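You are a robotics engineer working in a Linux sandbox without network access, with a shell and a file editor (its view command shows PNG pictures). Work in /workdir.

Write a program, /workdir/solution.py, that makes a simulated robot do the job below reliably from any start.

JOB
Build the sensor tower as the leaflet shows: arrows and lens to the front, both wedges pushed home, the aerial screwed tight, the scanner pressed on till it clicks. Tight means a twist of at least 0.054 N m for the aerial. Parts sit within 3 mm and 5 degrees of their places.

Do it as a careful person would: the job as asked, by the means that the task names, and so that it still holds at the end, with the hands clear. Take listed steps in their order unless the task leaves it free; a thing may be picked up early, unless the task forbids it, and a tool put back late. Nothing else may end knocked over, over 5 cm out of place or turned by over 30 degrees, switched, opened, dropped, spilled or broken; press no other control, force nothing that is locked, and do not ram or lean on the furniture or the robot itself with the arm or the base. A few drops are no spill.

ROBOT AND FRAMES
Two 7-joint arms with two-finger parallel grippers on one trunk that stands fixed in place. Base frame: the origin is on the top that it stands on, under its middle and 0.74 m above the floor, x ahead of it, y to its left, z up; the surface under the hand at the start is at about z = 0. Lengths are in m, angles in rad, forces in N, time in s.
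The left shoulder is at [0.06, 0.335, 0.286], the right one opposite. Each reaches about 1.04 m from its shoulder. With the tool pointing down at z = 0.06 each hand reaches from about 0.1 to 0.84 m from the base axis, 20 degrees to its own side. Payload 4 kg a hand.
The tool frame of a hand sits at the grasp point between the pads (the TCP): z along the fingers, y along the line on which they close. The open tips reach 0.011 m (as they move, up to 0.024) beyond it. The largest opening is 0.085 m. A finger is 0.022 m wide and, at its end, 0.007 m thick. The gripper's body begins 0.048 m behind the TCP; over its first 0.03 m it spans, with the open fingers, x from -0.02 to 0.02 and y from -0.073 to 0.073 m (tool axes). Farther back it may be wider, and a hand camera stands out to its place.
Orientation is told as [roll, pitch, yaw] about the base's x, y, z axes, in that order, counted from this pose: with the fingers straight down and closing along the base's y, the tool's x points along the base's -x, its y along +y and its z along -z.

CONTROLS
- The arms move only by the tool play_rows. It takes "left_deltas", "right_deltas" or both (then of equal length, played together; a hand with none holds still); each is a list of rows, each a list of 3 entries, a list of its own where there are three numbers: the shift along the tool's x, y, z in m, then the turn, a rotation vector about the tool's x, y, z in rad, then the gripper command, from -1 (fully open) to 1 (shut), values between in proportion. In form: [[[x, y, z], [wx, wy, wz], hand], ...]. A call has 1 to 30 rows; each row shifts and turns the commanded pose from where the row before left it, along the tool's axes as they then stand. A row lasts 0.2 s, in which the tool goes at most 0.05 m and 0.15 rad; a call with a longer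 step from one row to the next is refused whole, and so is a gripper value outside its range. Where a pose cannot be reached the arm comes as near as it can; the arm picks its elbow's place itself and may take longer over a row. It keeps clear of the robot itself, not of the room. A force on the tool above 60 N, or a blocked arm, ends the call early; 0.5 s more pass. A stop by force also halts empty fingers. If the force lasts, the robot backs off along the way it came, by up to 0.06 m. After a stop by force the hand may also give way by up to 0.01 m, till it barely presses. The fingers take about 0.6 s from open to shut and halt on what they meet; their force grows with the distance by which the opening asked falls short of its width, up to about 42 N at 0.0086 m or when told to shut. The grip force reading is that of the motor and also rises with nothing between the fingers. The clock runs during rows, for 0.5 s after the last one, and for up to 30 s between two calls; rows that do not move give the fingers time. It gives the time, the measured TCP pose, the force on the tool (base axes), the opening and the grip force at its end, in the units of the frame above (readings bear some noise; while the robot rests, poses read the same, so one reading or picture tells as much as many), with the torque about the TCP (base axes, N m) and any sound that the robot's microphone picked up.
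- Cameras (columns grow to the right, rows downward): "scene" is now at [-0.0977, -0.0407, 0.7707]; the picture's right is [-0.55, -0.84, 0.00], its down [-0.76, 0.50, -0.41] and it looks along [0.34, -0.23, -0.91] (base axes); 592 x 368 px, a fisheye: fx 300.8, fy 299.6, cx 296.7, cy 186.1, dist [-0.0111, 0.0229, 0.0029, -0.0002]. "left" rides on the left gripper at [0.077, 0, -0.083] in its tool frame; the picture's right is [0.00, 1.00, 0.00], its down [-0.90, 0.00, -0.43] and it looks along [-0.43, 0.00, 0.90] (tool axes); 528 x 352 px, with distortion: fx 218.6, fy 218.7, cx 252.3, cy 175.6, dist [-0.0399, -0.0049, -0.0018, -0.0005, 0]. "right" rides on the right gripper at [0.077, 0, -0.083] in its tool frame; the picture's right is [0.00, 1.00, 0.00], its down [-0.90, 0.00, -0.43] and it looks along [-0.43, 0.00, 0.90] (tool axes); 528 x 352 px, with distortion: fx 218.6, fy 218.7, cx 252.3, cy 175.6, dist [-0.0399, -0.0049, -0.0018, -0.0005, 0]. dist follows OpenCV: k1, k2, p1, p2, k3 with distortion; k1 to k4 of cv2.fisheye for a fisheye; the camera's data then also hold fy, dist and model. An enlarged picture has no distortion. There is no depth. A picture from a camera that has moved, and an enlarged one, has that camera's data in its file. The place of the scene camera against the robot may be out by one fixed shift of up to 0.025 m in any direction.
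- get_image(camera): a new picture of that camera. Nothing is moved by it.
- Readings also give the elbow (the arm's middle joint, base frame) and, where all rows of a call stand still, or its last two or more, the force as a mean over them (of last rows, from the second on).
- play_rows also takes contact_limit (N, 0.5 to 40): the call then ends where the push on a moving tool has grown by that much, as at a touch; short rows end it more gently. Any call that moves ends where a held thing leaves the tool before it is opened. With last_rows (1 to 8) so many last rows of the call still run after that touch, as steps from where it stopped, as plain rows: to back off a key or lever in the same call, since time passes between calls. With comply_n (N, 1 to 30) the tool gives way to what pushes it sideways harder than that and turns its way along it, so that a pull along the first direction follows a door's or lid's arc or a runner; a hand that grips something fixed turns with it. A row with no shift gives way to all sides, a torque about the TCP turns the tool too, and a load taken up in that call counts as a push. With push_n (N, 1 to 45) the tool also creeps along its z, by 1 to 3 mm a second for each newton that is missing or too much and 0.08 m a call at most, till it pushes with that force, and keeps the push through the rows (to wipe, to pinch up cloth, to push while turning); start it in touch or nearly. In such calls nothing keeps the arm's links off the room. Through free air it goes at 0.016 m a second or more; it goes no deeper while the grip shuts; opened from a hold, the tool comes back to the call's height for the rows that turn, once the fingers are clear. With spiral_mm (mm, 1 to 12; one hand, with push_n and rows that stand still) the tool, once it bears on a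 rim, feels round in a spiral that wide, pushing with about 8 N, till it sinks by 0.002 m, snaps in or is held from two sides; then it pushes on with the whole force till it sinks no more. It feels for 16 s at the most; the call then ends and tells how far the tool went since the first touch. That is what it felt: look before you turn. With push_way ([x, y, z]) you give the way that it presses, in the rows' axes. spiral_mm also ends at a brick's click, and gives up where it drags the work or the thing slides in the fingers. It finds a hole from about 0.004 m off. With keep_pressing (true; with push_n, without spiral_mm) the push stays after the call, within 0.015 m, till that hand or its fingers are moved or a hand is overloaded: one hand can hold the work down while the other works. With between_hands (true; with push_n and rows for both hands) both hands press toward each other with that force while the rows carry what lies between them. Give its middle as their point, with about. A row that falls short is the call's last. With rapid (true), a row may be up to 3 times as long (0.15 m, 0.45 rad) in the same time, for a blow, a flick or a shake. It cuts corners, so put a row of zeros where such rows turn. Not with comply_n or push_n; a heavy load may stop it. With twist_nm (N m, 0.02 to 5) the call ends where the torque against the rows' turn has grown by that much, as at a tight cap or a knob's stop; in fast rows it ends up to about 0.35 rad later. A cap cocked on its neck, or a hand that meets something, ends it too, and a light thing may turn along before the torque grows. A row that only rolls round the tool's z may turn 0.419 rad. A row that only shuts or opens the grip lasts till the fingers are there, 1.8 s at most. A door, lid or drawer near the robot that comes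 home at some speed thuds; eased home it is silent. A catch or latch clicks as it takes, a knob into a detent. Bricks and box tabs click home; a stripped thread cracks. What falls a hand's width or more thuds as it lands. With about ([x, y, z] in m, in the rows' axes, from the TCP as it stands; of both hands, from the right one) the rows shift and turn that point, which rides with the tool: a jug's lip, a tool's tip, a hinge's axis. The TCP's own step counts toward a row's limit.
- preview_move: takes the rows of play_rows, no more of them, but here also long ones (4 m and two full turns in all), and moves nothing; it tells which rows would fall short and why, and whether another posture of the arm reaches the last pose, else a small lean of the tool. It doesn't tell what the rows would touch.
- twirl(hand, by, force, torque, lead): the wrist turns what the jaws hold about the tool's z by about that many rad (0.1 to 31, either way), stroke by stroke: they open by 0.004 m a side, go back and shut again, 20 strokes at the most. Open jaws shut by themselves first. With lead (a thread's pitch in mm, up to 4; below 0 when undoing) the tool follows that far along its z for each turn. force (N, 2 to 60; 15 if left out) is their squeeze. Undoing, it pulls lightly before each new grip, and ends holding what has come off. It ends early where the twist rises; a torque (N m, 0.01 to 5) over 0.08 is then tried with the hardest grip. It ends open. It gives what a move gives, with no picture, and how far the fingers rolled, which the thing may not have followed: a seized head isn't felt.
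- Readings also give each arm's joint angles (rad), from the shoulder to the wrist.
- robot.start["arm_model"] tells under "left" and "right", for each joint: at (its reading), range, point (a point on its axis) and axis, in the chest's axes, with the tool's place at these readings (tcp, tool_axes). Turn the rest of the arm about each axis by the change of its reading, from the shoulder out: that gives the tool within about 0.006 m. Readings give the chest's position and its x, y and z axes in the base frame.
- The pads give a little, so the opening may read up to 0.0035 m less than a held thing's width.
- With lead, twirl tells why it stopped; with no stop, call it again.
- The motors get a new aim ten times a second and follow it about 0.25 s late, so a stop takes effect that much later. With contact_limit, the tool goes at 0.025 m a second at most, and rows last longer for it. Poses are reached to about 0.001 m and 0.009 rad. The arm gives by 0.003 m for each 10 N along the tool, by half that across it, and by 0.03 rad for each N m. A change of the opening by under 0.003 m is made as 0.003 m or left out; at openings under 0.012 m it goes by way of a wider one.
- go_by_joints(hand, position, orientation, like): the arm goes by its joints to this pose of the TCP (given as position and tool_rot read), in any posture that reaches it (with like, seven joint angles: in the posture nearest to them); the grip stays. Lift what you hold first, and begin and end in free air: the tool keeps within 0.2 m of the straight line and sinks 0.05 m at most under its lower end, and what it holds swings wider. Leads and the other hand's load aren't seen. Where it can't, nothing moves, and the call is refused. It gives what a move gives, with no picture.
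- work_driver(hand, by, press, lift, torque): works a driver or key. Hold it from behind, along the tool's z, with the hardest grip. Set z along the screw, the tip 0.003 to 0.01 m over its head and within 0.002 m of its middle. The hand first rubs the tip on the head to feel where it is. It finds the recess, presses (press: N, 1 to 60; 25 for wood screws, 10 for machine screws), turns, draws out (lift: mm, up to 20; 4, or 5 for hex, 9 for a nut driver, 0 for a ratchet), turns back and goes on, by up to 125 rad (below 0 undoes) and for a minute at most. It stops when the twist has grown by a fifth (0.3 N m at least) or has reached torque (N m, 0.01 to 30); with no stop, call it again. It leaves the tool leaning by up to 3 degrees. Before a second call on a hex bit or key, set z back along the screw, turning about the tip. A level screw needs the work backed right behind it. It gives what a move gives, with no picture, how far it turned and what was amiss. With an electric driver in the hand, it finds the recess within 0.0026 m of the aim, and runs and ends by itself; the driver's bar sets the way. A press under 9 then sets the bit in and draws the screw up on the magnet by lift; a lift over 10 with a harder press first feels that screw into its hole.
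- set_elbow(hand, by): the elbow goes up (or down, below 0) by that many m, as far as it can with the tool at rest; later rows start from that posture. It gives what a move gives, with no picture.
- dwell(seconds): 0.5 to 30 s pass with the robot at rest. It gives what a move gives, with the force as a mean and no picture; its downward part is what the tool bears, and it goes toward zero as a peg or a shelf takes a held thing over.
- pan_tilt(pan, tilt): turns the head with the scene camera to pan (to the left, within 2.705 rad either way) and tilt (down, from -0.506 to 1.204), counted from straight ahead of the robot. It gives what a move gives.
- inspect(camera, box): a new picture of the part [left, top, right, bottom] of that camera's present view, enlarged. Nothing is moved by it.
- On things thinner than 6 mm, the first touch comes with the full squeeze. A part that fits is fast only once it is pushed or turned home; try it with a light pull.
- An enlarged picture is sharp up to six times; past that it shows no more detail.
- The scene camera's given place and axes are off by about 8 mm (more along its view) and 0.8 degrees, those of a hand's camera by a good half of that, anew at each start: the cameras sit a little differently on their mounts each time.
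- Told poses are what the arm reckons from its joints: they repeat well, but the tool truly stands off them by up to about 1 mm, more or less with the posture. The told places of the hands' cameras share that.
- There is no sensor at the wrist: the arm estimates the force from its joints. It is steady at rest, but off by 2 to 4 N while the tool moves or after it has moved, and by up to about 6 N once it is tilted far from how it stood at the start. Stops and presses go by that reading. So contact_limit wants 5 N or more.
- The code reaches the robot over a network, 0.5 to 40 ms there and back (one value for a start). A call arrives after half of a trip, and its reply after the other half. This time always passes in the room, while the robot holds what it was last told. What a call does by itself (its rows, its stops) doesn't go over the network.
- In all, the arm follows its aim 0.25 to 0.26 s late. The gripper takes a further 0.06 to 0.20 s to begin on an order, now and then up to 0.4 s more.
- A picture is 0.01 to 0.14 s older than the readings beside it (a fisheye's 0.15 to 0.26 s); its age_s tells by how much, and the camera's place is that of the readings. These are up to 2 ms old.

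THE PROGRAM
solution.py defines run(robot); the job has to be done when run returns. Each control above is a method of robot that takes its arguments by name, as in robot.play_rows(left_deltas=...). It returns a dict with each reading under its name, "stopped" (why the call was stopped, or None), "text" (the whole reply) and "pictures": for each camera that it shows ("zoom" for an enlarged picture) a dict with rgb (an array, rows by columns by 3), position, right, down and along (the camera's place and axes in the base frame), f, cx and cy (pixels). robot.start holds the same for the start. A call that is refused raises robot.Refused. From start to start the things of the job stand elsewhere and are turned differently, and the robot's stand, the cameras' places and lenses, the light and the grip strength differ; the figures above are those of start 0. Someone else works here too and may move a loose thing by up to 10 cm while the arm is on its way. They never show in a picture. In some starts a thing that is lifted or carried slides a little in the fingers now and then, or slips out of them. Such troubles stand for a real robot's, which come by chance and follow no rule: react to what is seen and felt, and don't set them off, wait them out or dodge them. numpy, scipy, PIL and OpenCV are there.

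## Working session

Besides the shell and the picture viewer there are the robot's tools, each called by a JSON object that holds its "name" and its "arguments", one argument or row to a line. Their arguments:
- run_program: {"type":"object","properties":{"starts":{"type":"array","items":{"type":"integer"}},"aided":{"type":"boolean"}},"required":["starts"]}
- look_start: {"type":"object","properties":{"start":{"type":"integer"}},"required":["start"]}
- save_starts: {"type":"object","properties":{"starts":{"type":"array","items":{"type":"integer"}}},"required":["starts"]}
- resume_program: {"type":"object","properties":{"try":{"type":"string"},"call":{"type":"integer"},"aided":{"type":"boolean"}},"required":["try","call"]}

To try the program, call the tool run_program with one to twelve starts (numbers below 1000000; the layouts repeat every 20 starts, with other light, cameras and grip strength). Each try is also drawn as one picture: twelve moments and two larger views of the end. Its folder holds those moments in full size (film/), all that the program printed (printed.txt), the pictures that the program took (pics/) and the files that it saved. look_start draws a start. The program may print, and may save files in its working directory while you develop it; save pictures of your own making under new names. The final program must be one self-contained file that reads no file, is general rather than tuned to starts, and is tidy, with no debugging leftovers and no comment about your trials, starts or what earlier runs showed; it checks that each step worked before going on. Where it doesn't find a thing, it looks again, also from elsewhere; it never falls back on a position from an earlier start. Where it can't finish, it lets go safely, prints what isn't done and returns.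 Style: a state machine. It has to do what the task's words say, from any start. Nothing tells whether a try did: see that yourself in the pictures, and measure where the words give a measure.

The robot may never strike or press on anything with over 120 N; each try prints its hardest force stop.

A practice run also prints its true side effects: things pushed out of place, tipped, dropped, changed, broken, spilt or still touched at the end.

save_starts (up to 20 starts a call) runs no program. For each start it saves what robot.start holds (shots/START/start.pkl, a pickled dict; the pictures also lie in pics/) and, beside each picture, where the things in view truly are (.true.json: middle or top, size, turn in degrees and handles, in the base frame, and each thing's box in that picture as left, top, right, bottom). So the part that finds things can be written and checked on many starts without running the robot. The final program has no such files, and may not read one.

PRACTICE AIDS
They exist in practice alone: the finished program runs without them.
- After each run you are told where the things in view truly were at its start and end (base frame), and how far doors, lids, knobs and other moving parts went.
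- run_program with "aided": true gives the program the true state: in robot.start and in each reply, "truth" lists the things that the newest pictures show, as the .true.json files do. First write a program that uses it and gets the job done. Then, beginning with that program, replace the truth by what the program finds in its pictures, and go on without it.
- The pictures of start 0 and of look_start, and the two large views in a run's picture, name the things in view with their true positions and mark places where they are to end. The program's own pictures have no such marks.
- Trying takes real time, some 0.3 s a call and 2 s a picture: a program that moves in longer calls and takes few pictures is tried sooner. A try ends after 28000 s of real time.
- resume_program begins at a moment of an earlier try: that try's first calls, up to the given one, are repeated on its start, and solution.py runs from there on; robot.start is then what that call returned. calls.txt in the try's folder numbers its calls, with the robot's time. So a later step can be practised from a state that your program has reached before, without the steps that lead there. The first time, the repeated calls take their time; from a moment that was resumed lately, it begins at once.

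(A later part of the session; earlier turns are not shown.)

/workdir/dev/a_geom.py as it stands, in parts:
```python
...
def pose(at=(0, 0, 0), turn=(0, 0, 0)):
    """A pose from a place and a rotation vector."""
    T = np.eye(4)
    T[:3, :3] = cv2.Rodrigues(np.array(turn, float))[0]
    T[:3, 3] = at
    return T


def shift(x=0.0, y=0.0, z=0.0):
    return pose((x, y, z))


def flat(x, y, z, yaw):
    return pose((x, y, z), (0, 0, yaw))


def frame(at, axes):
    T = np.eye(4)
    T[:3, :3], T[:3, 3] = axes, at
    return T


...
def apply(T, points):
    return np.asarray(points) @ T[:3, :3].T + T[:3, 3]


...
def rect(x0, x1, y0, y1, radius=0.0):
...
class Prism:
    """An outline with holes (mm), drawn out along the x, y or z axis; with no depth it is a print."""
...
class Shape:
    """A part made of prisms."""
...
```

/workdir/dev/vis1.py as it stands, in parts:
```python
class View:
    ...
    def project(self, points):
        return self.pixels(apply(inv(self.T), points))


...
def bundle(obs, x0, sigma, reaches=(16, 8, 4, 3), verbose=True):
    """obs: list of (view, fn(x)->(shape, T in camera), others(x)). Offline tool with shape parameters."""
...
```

View /workdir/m.png

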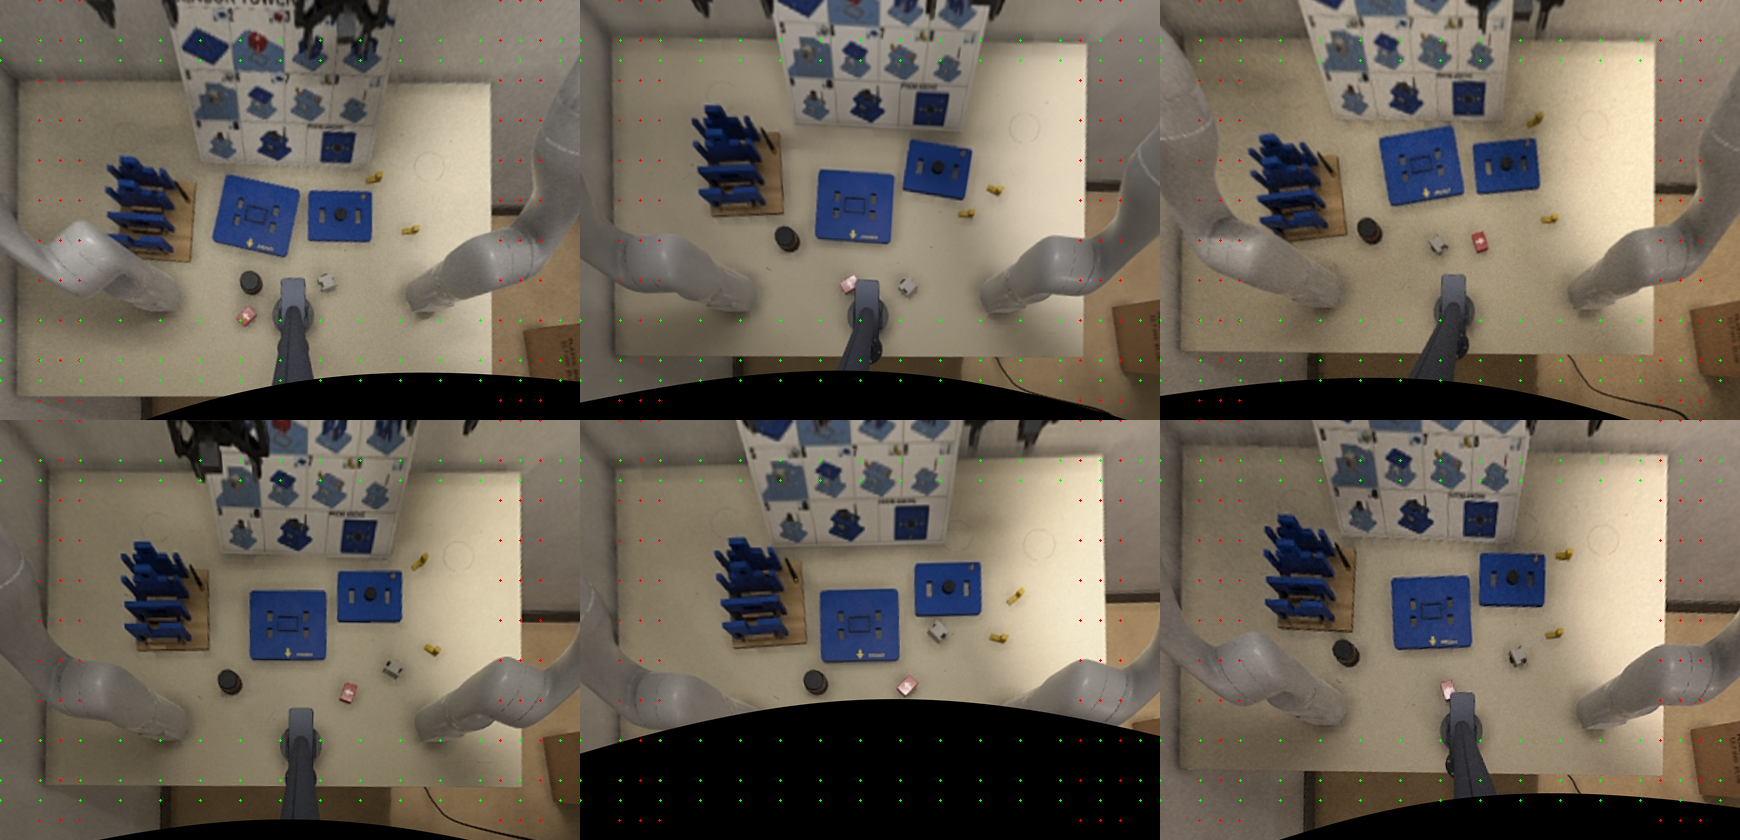

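View /workdir/m2.png

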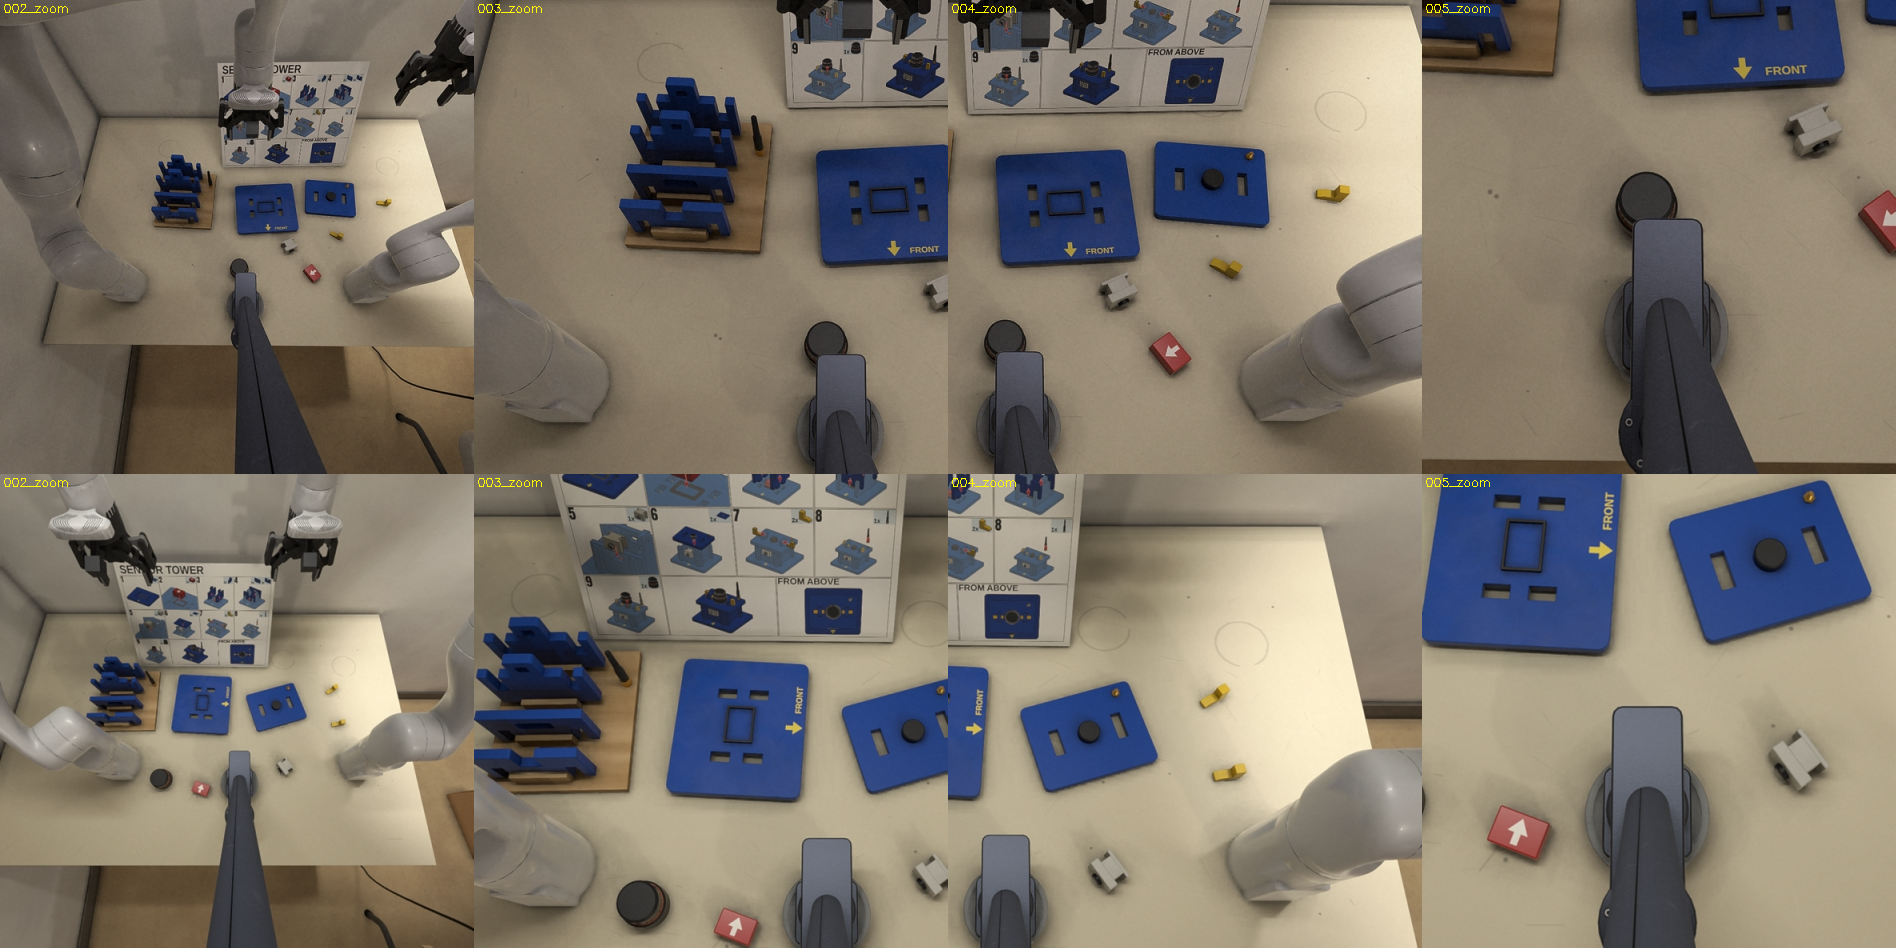

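```bash
cd /workdir && cat > t7.py <<'E'
import pickle,cv2,json,numpy as np
np.set_printoptions(suppress=True,precision=3)
def ray(p,u,v):
    return np.array(p['position']),np.array(p['right'])*(u-p['cx'])/p['f']+np.array(p['down'])*(v-p['cy'])/p['f']+np.array(p['along'])
def tri(*rs):
    A=0;b=0
    for o,d in rs:
        d=d/np.linalg.norm(d); M=np.eye(3)-np.outer(d,d); A=A+M; b=b+M@o
    return np.linalg.solve(A,b)
def on(p,u,v,z=0):
    o,d=ray(p,u,v); return o+d*(z-o[2])/d[2]
h=json.load(open('runs/009_start0/pics/046_zoom.json')); print(h)
l=pickle.load(open('runs/008_start16/log.pkl','rb')); s=l[3]['pic']
print('bracket',tri(ray(h,229,196),ray(s,324,291)),tri(ray(h,298,196),ray(s,239,291)))
print('pole front',tri(ray(h,263,240),ray(s,282,392)))
print('foot',on(h,263,125),on(s,205,425,0.03),on(s,358,425,0.03))
w=l[0]['pic']
print('table16',on(w,47/.8,140/.8),on(w,380/.8,140/.8),on(w,436/.8,391/.8))
w=pickle.load(open('runs/008_start2/log.pkl','rb'))[0]['pic']
print('table2',on(w,100/.8,118/.8),on(w,417/.8,120/.8),on(w,43/.8,343/.8))
print('leaf2',on(w,220/.8,166/.8),on(w,348/.8,167/.8),on(w,218/.8,63/.8,.265),on(w,369/.8,62/.8,.265))
h=json.load(open('runs/009_start0/pics/049_zoom.json'))
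print('leaf side',on(h,(1250-960)/1.5,133/1.5),on(h,(1440-960)/1.5,104/1.5), on(h,(1490-960)/1.5,5/1.5))
for u,v in ((1420,385),(1395,404)):
    o,d=ray(h,(u-960)/1.5,v/1.5); print(o+d*(0.155-o[1])/d[1],o+d*(-0.265-o[1])/d[1])
E
python3 t7.py; python3 -c "
import cv2
a=cv2.imread('/workdir/runs/008_start16/pics/002_zoom.png');b=cv2.imread('/workdir/runs/008_start0/pics/002_zoom.png')
import numpy as np
cv2.imwrite('/workdir/m.png',cv2.resize(np.hstack([a,b]),None,fx=1.4,fy=1.4))"
```

```text
{'position': [0.2528, -0.0007, 0.2427], 'right': [-0.0023, -1.0, 0.0035], 'down': [-0.6447, 0.0042, 0.7644], 'along': [-0.7644, -0.0006, -0.6447], 'f': 313.8, 'cx': 265.7, 'cy': 175.6, 'age_s': 0.026}
bracket [0.069 0.    0.11 ] [0.068 0.001 0.109]
pole front [0.005 0.001 0.108]
foot [0.044 0.002 0.   ] [-0.005  0.05   0.03 ] [-0.005 -0.049  0.03 ]
table16 [0.598 0.702 0.   ] [ 0.599 -0.511  0.   ] [-0.204 -0.5    0.   ]
table2 [0.704 0.526 0.   ] [ 0.692 -0.671  0.   ] [-0.09  0.53  0.  ]
leaf2 [0.484 0.067 0.   ] [ 0.479 -0.379  0.   ] [0.626 0.057 0.265] [ 0.629 -0.358  0.265]
leaf side [0.487 0.148 0.   ] [0.678 0.148 0.   ] [0.696 0.229 0.   ]
[0.625 0.155 0.259] [ 0.691 -0.265  0.232]
[0.607 0.155 0.271] [ 0.643 -0.265  0.265]
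```

View /workdir/m.png

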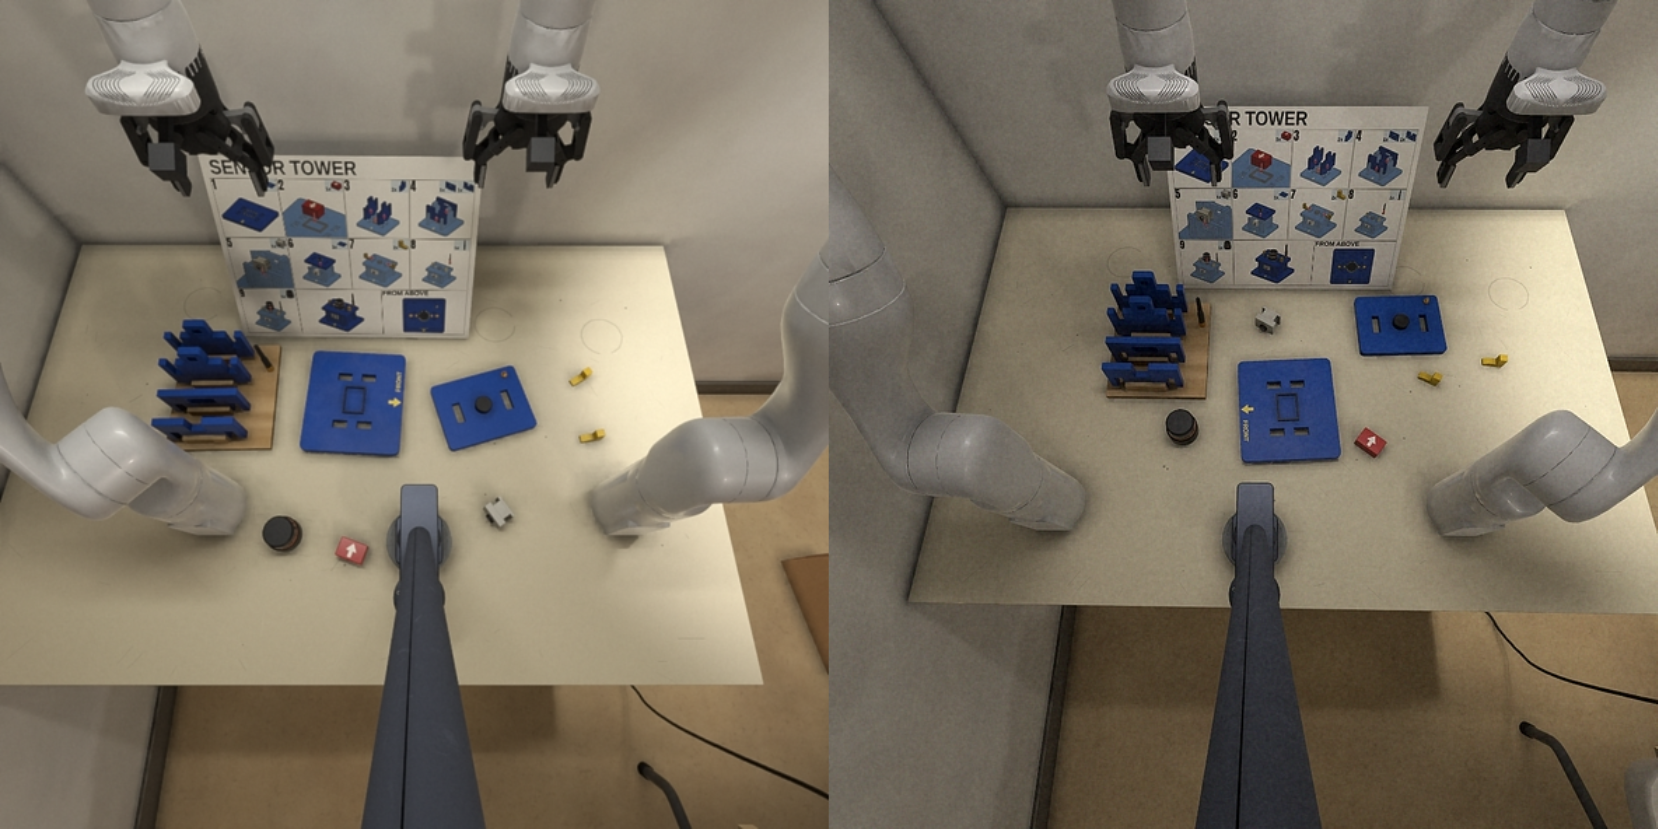

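```bash
cd /workdir && cat > t7.py <<'E'
import pickle
for f in ['hdr','a_geom','vis1']: exec(open(f'dev/{f}.py').read())
def rectify(v,T,xs,ys,s=10,plane='xy'):
    a,b=np.meshgrid(np.arange(xs[0],xs[1],1/s),np.arange(ys[1],ys[0],-1/s))
    P=np.dstack([a,b,0*a] if plane=='xy' else [a,0*a,b])*MM
    uv=np.float32(v.project(apply(T,P)))
    im=np.uint8(255*(np.clip(cv2.remap(v.rgb,uv[...,0],uv[...,1],cv2.INTER_CUBIC),0,255)[...,::-1]/255)**0.7).copy()
    for x in range(xs[0],xs[1],5):
        for y in range(ys[0],ys[1],5): cv2.circle(im,(int((x-xs[0])*s),int((ys[1]-y)*s)),2 if x%10==0 and y%10==0 else 1,(0,255,0) if x and y else (0,255,255),-1)
    return im
v=View(pickle.load(open('runs/008_start16/log.pkl','rb'))[3]['pic'])
G=Shape(Prism('red',rect(-22,22,-15,15),0,22,bevel=1))
T=flat(-.012,.105,0,70*DEG)
x,s=bundle([(v,lambda x:(G,inv(v.T)@T@pose(x[:3],x[3:])),None)],[0]*6,[.01,.01,0,0,0,.05],(30,16,8,4,3),False)
a=rectify(v,T@pose(x[:3],x[3:])@shift(z=.022),(-30,30),(-50,50),8)
l7=pickle.load(open('runs/007_start0/log.pkl','rb')); c=pickle.load(open('cal0.pkl','rb'))
e=[e for e in l7 if e['tag']=='aerial'][0]; v=View(e['pic'],pose(c[10:13],c[13:16]))
d=v.T[:3,3]-[.4,.103,0]; print(d)
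b=rectify(v,flat(.4,.103,.012,math.atan2(d[1],d[0])+math.pi/2),(-30,30),(-5,95),8,'xz')
l6=pickle.load(open('runs/006_start0/log.pkl','rb'))
e=[e for e in l6 if e['tag']=='wall_side'][0]; v=View(e['pic'],pose(c[4:7],c[7:10]))
R0=np.diag([-1.,1,-1]); W=frame(e['read']['left_position'],Rotation.from_euler('xyz',e['read']['left_tool_rot']).as_matrix()@R0)@frame((0,0,0.123),R0)
cv2.imwrite('m.png',np.hstack([a,b,cv2.resize(e['pic']['rgb'][...,::-1],(1200,800))]))
print([e['tag'] for e in l6]); print([e['tag'] for e in l7])
E
python3 t7.py
```

```text
[-0.15376966 -0.02567432  0.28968865]
['cal', 'cal', 'cal', 'cal', 'cal', 'cal', 'cal', 'cal', 'cal', 'cal', 'cal', 'cal', 'cal', 'cal', 'cal', 'cal', 'wall_held', 'wall_side', 'wall_side', 'wall_side', 'wall_side', 'wall_side', 'rear_held', 'rear_side', 'rear_side', 'rear_side', 'front_held', 'front_side', 'front_side', 'front_side', 'grip', 'grip', 'grip', 'grip', 'grip', 'column', 'column']
['roof', 'stud', 'roof', 'stud', 'roof', 'stud', 'wedge', 'wedge', 'wedge', 'camera', 'camera', 'camera', 'scanner', 'holder', 'holder', 'holder', 'aerial', 'camera_held', 'camera_side', 'camera_side', 'camera_side', 'camera_side', 'scanner_held', 'scanner_side', 'scanner_side', 'scanner_side', 'wedge_held', 'wedge_side']
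```

View /workdir/m.png

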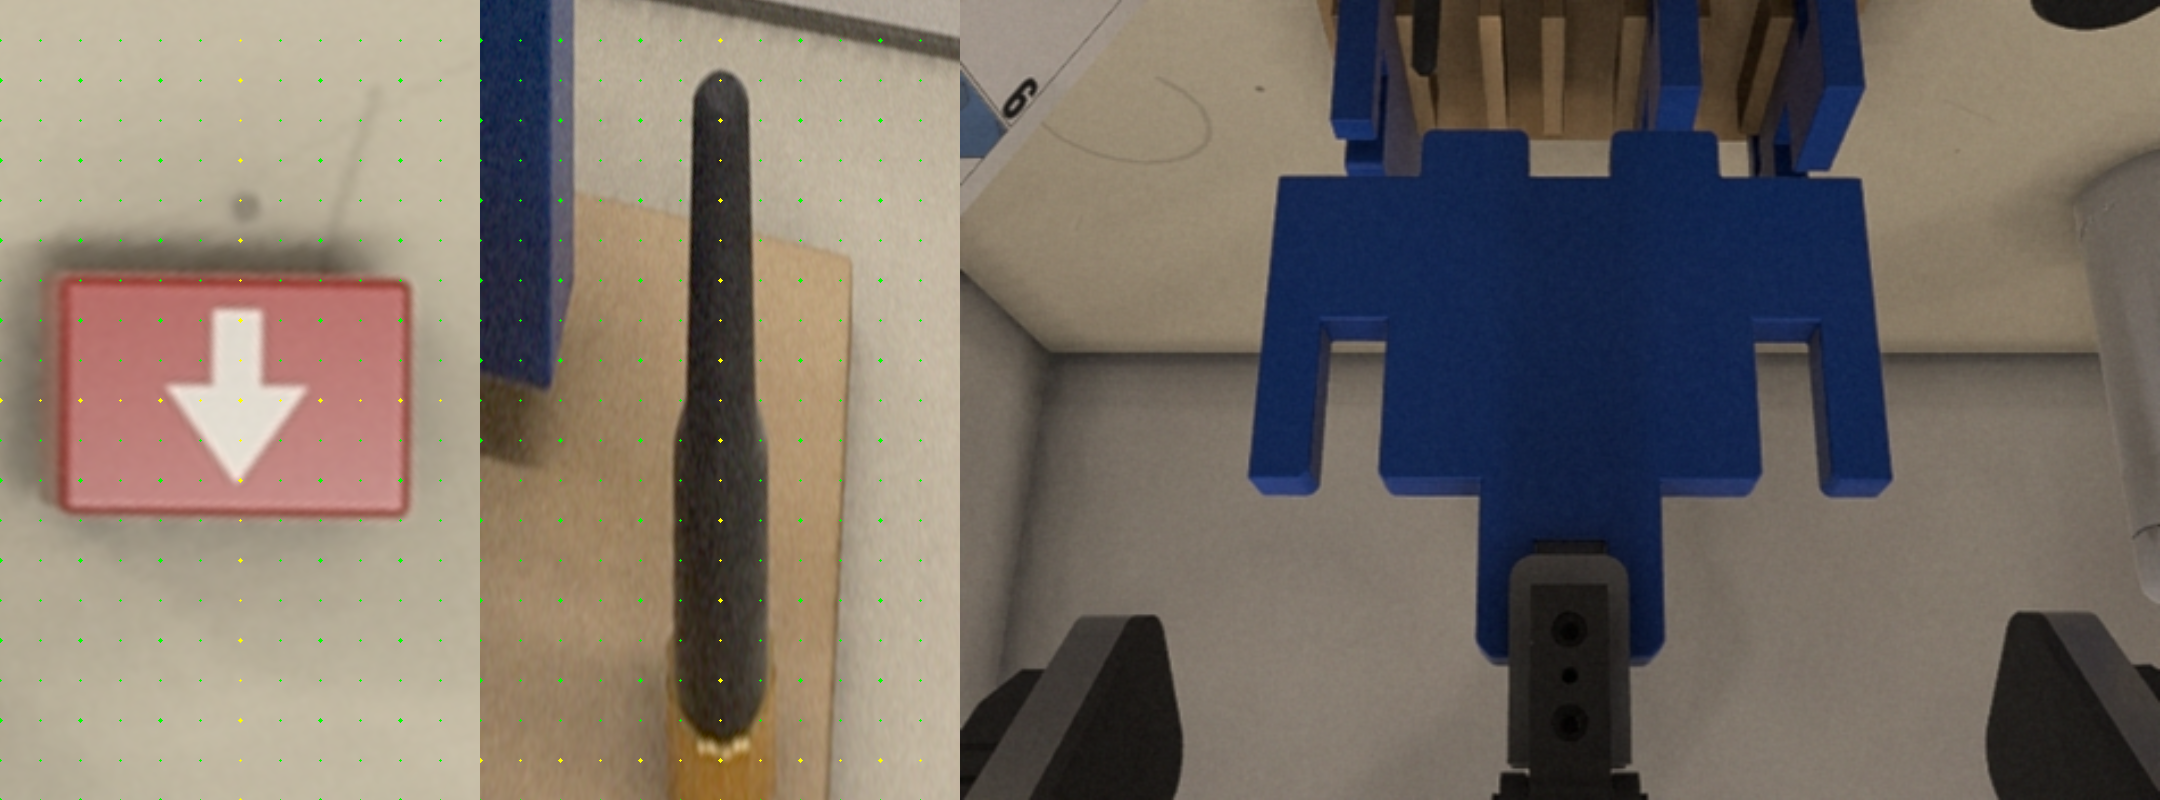

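```bash
cd /workdir && cat > dev/a_geom.py <<'E'
# ---------------------------------------------------------------- geometry
# A pose is a 4x4 matrix. Shapes are drawn in mm; everything else is in m.

MM = 0.001
DEG = math.pi / 180
UP = np.array([0.0, 0.0, 1.0])
HERE = np.eye(4)


def pose(at=(0, 0, 0), turn=(0, 0, 0)):
    """A pose from a place and a rotation vector."""
    return frame(at, cv2.Rodrigues(np.array(turn, float))[0])


def frame(at, axes):
    T = np.eye(4)
    T[:3, :3], T[:3, 3] = axes, at
    return T


def shift(x=0.0, y=0.0, z=0.0):
    return frame((x, y, z), np.eye(3))


def turn(x=0.0, y=0.0, z=0.0):
    return pose(turn=(x, y, z))


def flat(x, y, z, yaw):
    return pose((x, y, z), (0, 0, yaw))


def inv(T):
    return frame(-T[:3, :3].T @ T[:3, 3], T[:3, :3].T)


def apply(T, points):
    return np.asarray(points) @ T[:3, :3].T + T[:3, 3]


def rotvec(T):
    return Rotation.from_matrix(T[:3, :3]).as_rotvec()


def offset(A, B):
    """The shift and the turn from pose A to pose B, in A's axes."""
    D = inv(A) @ B
    return np.r_[D[:3, 3], rotvec(D)]


def moved(T, by):
    """The pose that lies at this offset from T."""
    return T @ pose(by[:3], by[3:])


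def apart(A, B):
    """The distance and the angle between two poses."""
    by = offset(A, B)
    return np.linalg.norm(by[:3]), np.linalg.norm(by[3:])


def yaw_of(T):
    return math.atan2(T[1, 0], T[0, 0])


def lean_of(T):
    return math.acos(np.clip(T[2, 2], -1, 1))


def wrap(angle):
    return (angle + math.pi) % (2 * math.pi) - math.pi


def unit(v):
    return v / (np.linalg.norm(v, axis=-1, keepdims=True) + 1e-12)


def rect(x0, x1, y0, y1, radius=0.0):
    if not radius:
        return [(x0, y0), (x1, y0), (x1, y1), (x0, y1)]
    r = radius
    centres = [(x1 - r, y0 + r), (x1 - r, y1 - r), (x0 + r, y1 - r), (x0 + r, y0 + r)]
    return [(x + r * math.cos(a), y + r * math.sin(a)) for k, (x, y) in enumerate(centres)
            for a in np.linspace(k - 1, k, 5) * math.pi / 2]


def disc(radius, x=0.0, y=0.0, sides=32):
    return [(x + radius * math.sin(a), y + radius * math.cos(a))
            for a in np.arange(sides) * 2 * math.pi / sides]


def mirrored(half):
    """A whole outline from its half at x > 0."""
    return list(half) + [(-x, y) for x, y in reversed(half) if x]


class Prism:
    """An outline with holes, drawn out along the x, y or z axis; with no depth it is a print."""

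    AXES = {"z": np.eye(3), "y": np.eye(3)[:, [0, 2, 1]], "x": np.eye(3)[:, [1, 2, 0]]}

    def __init__(self, colour, outline, low, high, axis="z", holes=(), bevel=0.0):
        self.colour, self.axes, self.bevel = colour, self.AXES[axis], bevel * MM
        self.low, self.high, self.solid = low * MM, high * MM, high > low
        self.rings = []
        for k, ring in enumerate([outline, *holes]):
            anticlockwise = cv2.contourArea(np.float32(ring), True) > 0
            self.rings.append(MM * np.array(ring if anticlockwise == (k == 0) else ring[::-1], float))
        self.starts = np.vstack(self.rings)
        self.ends = np.vstack([np.roll(ring, -1, 0) for ring in self.rings])
        self.box = np.c_[[self.starts.min(0), self.starts.max(0)], [self.low, self.high]]

    def edges(self):
        """Rows of: start, end, the normals of the two faces, bevel, whether it lies in a smooth face."""
        rows = []
        for ring in self.rings:
            run = unit(np.roll(ring, -1, 0) - ring)
            out = np.c_[run[:, 1], -run[:, 0], np.zeros(len(ring))]
            for i, (a, b) in enumerate(zip(ring, np.roll(ring, -1, 0))):
                if not self.solid:
                    rows.append([*a, self.high, *b, self.high, *UP, *unit(UP + 1e-3 * out[i]), 0, 0])
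                    continue
                rows.append([*a, self.high, *b, self.high, *UP, *out[i], self.bevel, 0])
                rows.append([*a, self.low, *b, self.low, *-UP, *out[i], self.bevel, 0])
                convex = run[i - 1, 0] * run[i, 1] > run[i - 1, 1] * run[i, 0]
                smooth = run[i - 1] @ run[i] > 0.85
                rows.append([*a, self.low, *a, self.high, *out[i - 1], *out[i],
                             self.bevel * (convex and not smooth), smooth])
        rows = np.array(rows, float)
        rows[:, :12] = (rows[:, :12].reshape(-1, 3) @ self.axes.T).reshape(-1, 12)
        return rows

    def skin(self, spacing):
        """Evenly spread rows of a point on the faces and its normal."""
        def spread(a, b):
            n = max(1, round(np.linalg.norm(b - a) / spacing))
            return np.linspace(a, b, 2 * n + 1)[1::2]

        grid = np.array(list(itertools.product(*(spread(*self.box[:, k]) for k in (0, 1)))))
        caps = [(self.high, UP), (self.low, -UP)][:1 + self.solid]
        rows = [[*p, z, *normal] for p in grid[self.covers(grid)] for z, normal in caps]
        if self.solid:
            run = self.ends - self.starts
            passed = np.cumsum(np.linalg.norm(run, axis=1))
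            for s in spread(0.0, passed[-1]):
                k = np.searchsorted(passed, s)
                way = unit(run[k])
                rows += [[*self.ends[k] - way * (passed[k] - s), z, way[1], -way[0], 0]
                         for z in spread(self.low, self.high)]
        return (np.reshape(rows, (-1, 3)) @ self.axes.T).reshape(-1, 6)

    def covers(self, flat_points):
        """Which points of the outline's plane lie in the outline."""
        p, a, b = flat_points[:, None], self.starts, self.ends
        spans = (a[:, 1] > p[..., 1]) != (b[:, 1] > p[..., 1])
        x = a[:, 0] + (p[..., 1] - a[:, 1]) * (b[:, 0] - a[:, 0]) / (b[:, 1] - a[:, 1] + 1e-15)
        return (spans & (p[..., 0] < x)).sum(1) % 2 == 1

    def distance(self, points, radii):
        """How far these balls are from the prism; below 0 where they reach into it."""
        p = points @ self.axes
        beyond = np.maximum(self.box[0] - p, p - self.box[1])
        gap = np.linalg.norm(np.maximum(beyond, 0), axis=1) - radii
        near = np.flatnonzero(gap < 0.03)
        if len(near):
            run, to = self.ends - self.starts, p[near, None, :2] - self.starts
            along = np.clip((to * run).sum(2) / (run * run).sum(1), 0, 1)
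            side = np.linalg.norm(to - along[..., None] * run, axis=2).min(1)
            both = np.c_[np.where(self.covers(p[near, :2]), -side, side), beyond[near, 2]]
            gap[near] = np.linalg.norm(np.maximum(both, 0), axis=1) + np.minimum(both.max(1), 0) - radii[near]
        return gap

    def blocks(self, points, eye):
        """Which lines of sight from the points to the eye pass through this prism."""
        def side(origin, way, q):
            return way[..., 0] * (q[..., 1] - origin[..., 1]) - way[..., 1] * (q[..., 0] - origin[..., 0])

        hit = np.zeros(len(points), bool)
        p = points @ self.axes
        sight = eye @ self.axes - p
        t = (self.box[:, None] - p) / np.where(np.abs(sight) < 1e-9, 1e-9, sight)
        enter, leave = np.maximum(t.min(0).max(1), 0), np.minimum(t.max(0).min(1), 1)
        near = np.flatnonzero(enter <= leave)
        if len(near):
            u, v = ((p[near, :2] + sight[near, :2] * at[near, None])[:, None] for at in (enter, leave))
            a, b = self.starts, self.ends
            crosses = (side(a, b - a, u) * side(a, b - a, v) < 0) & (side(u, v - u, a) * side(u, v - u, b) < 0)
            hit[near] = crosses.any(1) | self.covers((u + v)[:, 0] / 2)
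        return hit


class Shape:
    """A thing made of prisms; the first one gives its main colour."""

    def __init__(self, *prisms):
        self.prisms, self.colour = prisms, prisms[0].colour
        rows = np.vstack([prism.edges() for prism in prisms])
        self.a, self.b, self.n1, self.n2 = (rows[:, k:k + 3] for k in (0, 3, 6, 9))
        self.bevel, self.smooth = rows[:, 12], rows[:, 13] > 0
        self.box = np.array([np.minimum(self.a, self.b).min(0), np.maximum(self.a, self.b).max(0)])
        self.middle, self.radius = self.box.mean(0), np.linalg.norm(np.ptp(self.box, axis=0)) / 2
        self.corners = np.array(list(itertools.product(*self.box.T)))

    @functools.cached_property
    def skin(self):
        """Points spread over the faces, their normals and their colours."""
        rows = [prism.skin(min(self.radius / 7, np.ptp(prism.box, axis=0).max() / 5)) for prism in self.prisms]
        colours = np.concatenate([[prism.colour] * len(r) for prism, r in zip(self.prisms, rows)])
        return *np.hsplit(np.vstack(rows), 2), colours

    @functools.cached_property
    def wire(self):
        """Points on the edges, one in each cell of a 6 mm grid."""
        edge, part = self.along_edges(4 * MM)
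        points = np.vstack([self.a, self.a[edge] + (self.b - self.a)[edge] * part[:, None]])
        return points[np.unique(np.round(points / (6 * MM)), axis=0, return_index=True)[1]]

    def distance(self, points, radii):
        return np.min([prism.distance(points, radii) for prism in self.prisms if prism.solid], axis=0)

    def blocks(self, points, eye):
        return np.any([prism.blocks(points, eye) for prism in self.prisms], axis=0)

    def along_edges(self, spacing):
        """Evenly spread places on the edges, as edge numbers and fractions."""
        counts = np.maximum(1, np.round(np.linalg.norm(self.b - self.a, axis=1) / spacing)).astype(int)
        edge = np.repeat(np.arange(len(counts)), counts)
        return edge, (np.arange(len(edge)) - (np.cumsum(counts) - counts)[edge] + 0.5) / counts[edge]

    def outline(self, spacing, eye):
        """Points on the edges that show from the eye, the edges' directions, the ways out of the thing,
        and which points lie on the silhouette."""
        edge, part = self.along_edges(spacing)
        run = self.b[edge] - self.a[edge]
        length = np.linalg.norm(run, axis=1)
        point, run = self.a[edge] + run * part[:, None], unit(run)
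        n1, n2, sight = self.n1[edge], self.n2[edge], unit(eye - point)
        face1, face2 = (n1 * sight).sum(1) > 0, (n2 * sight).sum(1) > 0
        rim = face1 != face2
        mid, across = unit(n1 + n2), unit(np.cross(run, sight))
        across *= np.where((across * np.where(rim[:, None], mid, n2 - n1)).sum(1) < 0, -1, 1)[:, None]
        inset = mid / (mid * n1).sum(1, keepdims=True)
        rounded = point + self.bevel[edge, None] * (np.where(rim[:, None], across, mid) - inset)
        sparse = np.diff(np.floor(np.cumsum(np.minimum(length / spacing, 1))), prepend=0) > 0
        shows = np.where(self.smooth[edge], rim, face1 | face2) & sparse
        shows[shows] = ~self.blocks((point + 0.25 * MM * (mid + sight))[shows], eye)
        return rounded[shows], run[shows], across[shows], rim[shows]


def block(x0, x1, y0, y1, z0, z1, colour="grey"):
    return Prism(colour, rect(x0, x1, y0, y1), z0, z1)
E
cat > dev/hdr.py <<'E'
import functools
import itertools
import math

import cv2
import numpy as np
from scipy import ndimage
from scipy.optimize import least_squares
from scipy.spatial.transform import Rotation


E
cat > dev/b_parts.py <<'E'


# ---------------------------------------------------------------- the kit
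# Each shape has its foot at z = 0 and its front towards -y.

BASE = Shape(
    Prism("blue", rect(-95, 95, -85, 85, 10), 4, 16, bevel=0.3,
          holes=[rect(x - 6.9, x + 6.9, y - 12.75, y + 12.75) for x in (-45, 45) for y in (-21.1, 21.1)]),
    Prism("black", rect(-25.6, 25.6, -18.6, 18.6), 16, 21.5, holes=[rect(-22.6, 22.6, -15.6, 15.6)]),
    Prism("yellow", mirrored([(0, -82), (9, -70), (3.2, -70), (3.2, -60)]), 16.05, 16.05))
GYRO = Shape(
    Prism("red", rect(-22, 22, -15, 15), 0, 22, bevel=1.0),
    Prism("white", mirrored([(0, -11), (9, 2), (3.1, 2), (3.1, 11.3)]), 22.05, 22.05))
WALL = Shape(Prism("blue", mirrored(
    [(9.1, 12), (9.1, 1.5), (10.6, 0), (31.4, 0), (32.9, 1.5), (32.9, 12), (64, 12), (64, 81.8), (53.1, 81.8),
     (51.9, 80.6), (51.9, 46.5), (38.1, 46.5), (38.1, 80.6), (36.9, 81.8), (17.9, 81.8), (17.9, 114.8),
     (15.9, 116.8)]), -6.3, 6.3, "y", holes=[rect(-7, 7, 93.5, 104)], bevel=0.3))
PANEL_HALF = [(36.9, 0), (38.1, 1.2), (38.1, 35.5), (51.9, 35.5), (51.9, 1.2), (53.1, 0), (64, 0), (64, 69.6)]
REAR = Shape(Prism("blue", mirrored(PANEL_HALF), -6.3, 6.3, "y", holes=[rect(-22, 22, 40, 56.2, 3)], bevel=0.3))
FRONT = Shape(Prism("blue", mirrored(PANEL_HALF + [(14.8, 69.6), (13.6, 68.4), (13.6, 39.5)]), -6.3, 6.3, "y",
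                    bevel=0.3))
CAMERA = Shape(
    Prism("grey", mirrored([(19.8, -13), (19.8, -0.7), (13.1, -0.7), (13.1, 13.05), (19.8, 13.05), (19.8, 18)]),
          0, 28.6, bevel=0.8),
    Prism("black", disc(8, 0, 11.5, 24), -18, -13, "y", bevel=0.8))
ROOF = Shape(
    Prism("blue", rect(-80, 80, -62, 62, 8), 0, 12, bevel=0.3,
          holes=[rect(x - 6.95, x + 6.95, -18.65, 18.65) for x in (-45, 45)]),
    Prism("black", disc(15.15), 12, 23.5, bevel=1.2),
    Prism("brass", disc(5.85, 56, 46, 6), 12, 15.5),
    Prism("brass", disc(3, 56, 46, 16), 15.5, 24.3, bevel=1.0))
WEDGE = Shape(Prism("yellow", [(18, 0), (18, 26), (4.1, 26), (4.1, 9.8), (-8.9, 9.8), (-18, 6), (-18, 1.5), (-16, 0)],
                    -6.3, 6.3, "y", bevel=0.8))
AERIAL = Shape(
    Prism("black", disc(5.8, sides=24), 13, 38, bevel=1.0),
    Prism("black", disc(4.1, sides=16), 38, 62),
    Prism("black", disc(3.6, sides=16), 62, 85, bevel=2.0),
    Prism("brass", disc(6.8, sides=24), 0, 13, bevel=0.5))
SCANNER = Shape(
    Prism("black", disc(27), 0, 22.2, holes=[disc(15.4)]),
    Prism("black", disc(24.3), 22.2, 46.5, bevel=3.0),
    Prism("orange", disc(24.6), 24.1, 27.2))
HOLDER = Shape(
    block(-90, 90, -100, 100, 0, 12, "wood"),
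    *(block(-51, 21, y + side - 4, y + side + 4, 12, 34, "wood") for y in (-75, -25, 25, 75) for side in (-11, 11)))
LEAFLET = Shape(Prism("white", [(-96.5, 0), (96.5, 0), (96.5, 3), (45, 265), (42, 265)], -210, 210, "x"))
TABLE = Shape(Prism("table", rect(-400, 400, -600, 600), 0, 0))
E
cat > t7.py <<'E'
import pickle,json
for f in ['hdr','a_geom','b_parts']: exec(open(f'dev/{f}.py').read())
np.set_printoptions(suppress=True,precision=2,linewidth=170)
SH={'tower base':BASE,'gyro module':GYRO,'camera':CAMERA,'wedge':WEDGE,'laser scanner':SCANNER,'panel holder':HOLDER,'roof plate':ROOF}
def proj(p,X):
    c=(X-p['position'])@np.array([p['right'],p['down'],p['along']]).T
    r=np.hypot(c[...,0],c[...,1]); th=np.arctan2(r,c[...,2]); k=p['dist']
    d=th*(1+k[0]*th**2+k[1]*th**4+k[2]*th**6+k[3]*th**8)/r
    return np.float32(p['cx']+p['f']*c[...,0]*d),np.float32(p['cy']+p['fy']*c[...,1]*d)
# chroma maps
ims=[]
def feat(rgb):
    l=np.log(cv2.GaussianBlur(np.float32(rgb),(0,0),1.0)+4)
    f=np.dstack([l[...,0]-l[...,1],l[...,1]-l[...,2],l.mean(2)])
    return f
L=[pickle.load(open(f'runs/008_start{s}/log.pkl','rb'))[2]['pic']['rgb'] for s in (0,3,16)]
l7=pickle.load(open('runs/007_start0/log.pkl','rb'))
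L+=[cv2.resize(l7[k]['pic']['rgb'],(592,400)) for k in (10,13,3)]
for rgb in L:
    f=feat(rgb); t=np.median(f[f[...,2]>np.percentile(f[...,2],70)],axis=0); print(t)
    f-=t
    ims.append(np.hstack([rgb[...,::-1]]+[cv2.applyColorMap(np.uint8(np.clip(128+f[...,k]*g,0,255)),cv2.COLORMAP_JET) for k,g in ((0,256),(1,256),(2,64))]))
cv2.imwrite('m.png',cv2.resize(np.vstack(ims),None,fx=.6,fy=.6,interpolation=cv2.INTER_AREA))
E
python3 t7.py
```

```text
[0.06 0.17 5.14]
[0.07 0.13 5.19]
[0.06 0.16 5.3 ]
[0.09 0.15 5.04]
[0.09 0.18 4.87]
[0.09 0.15 5.13]
```

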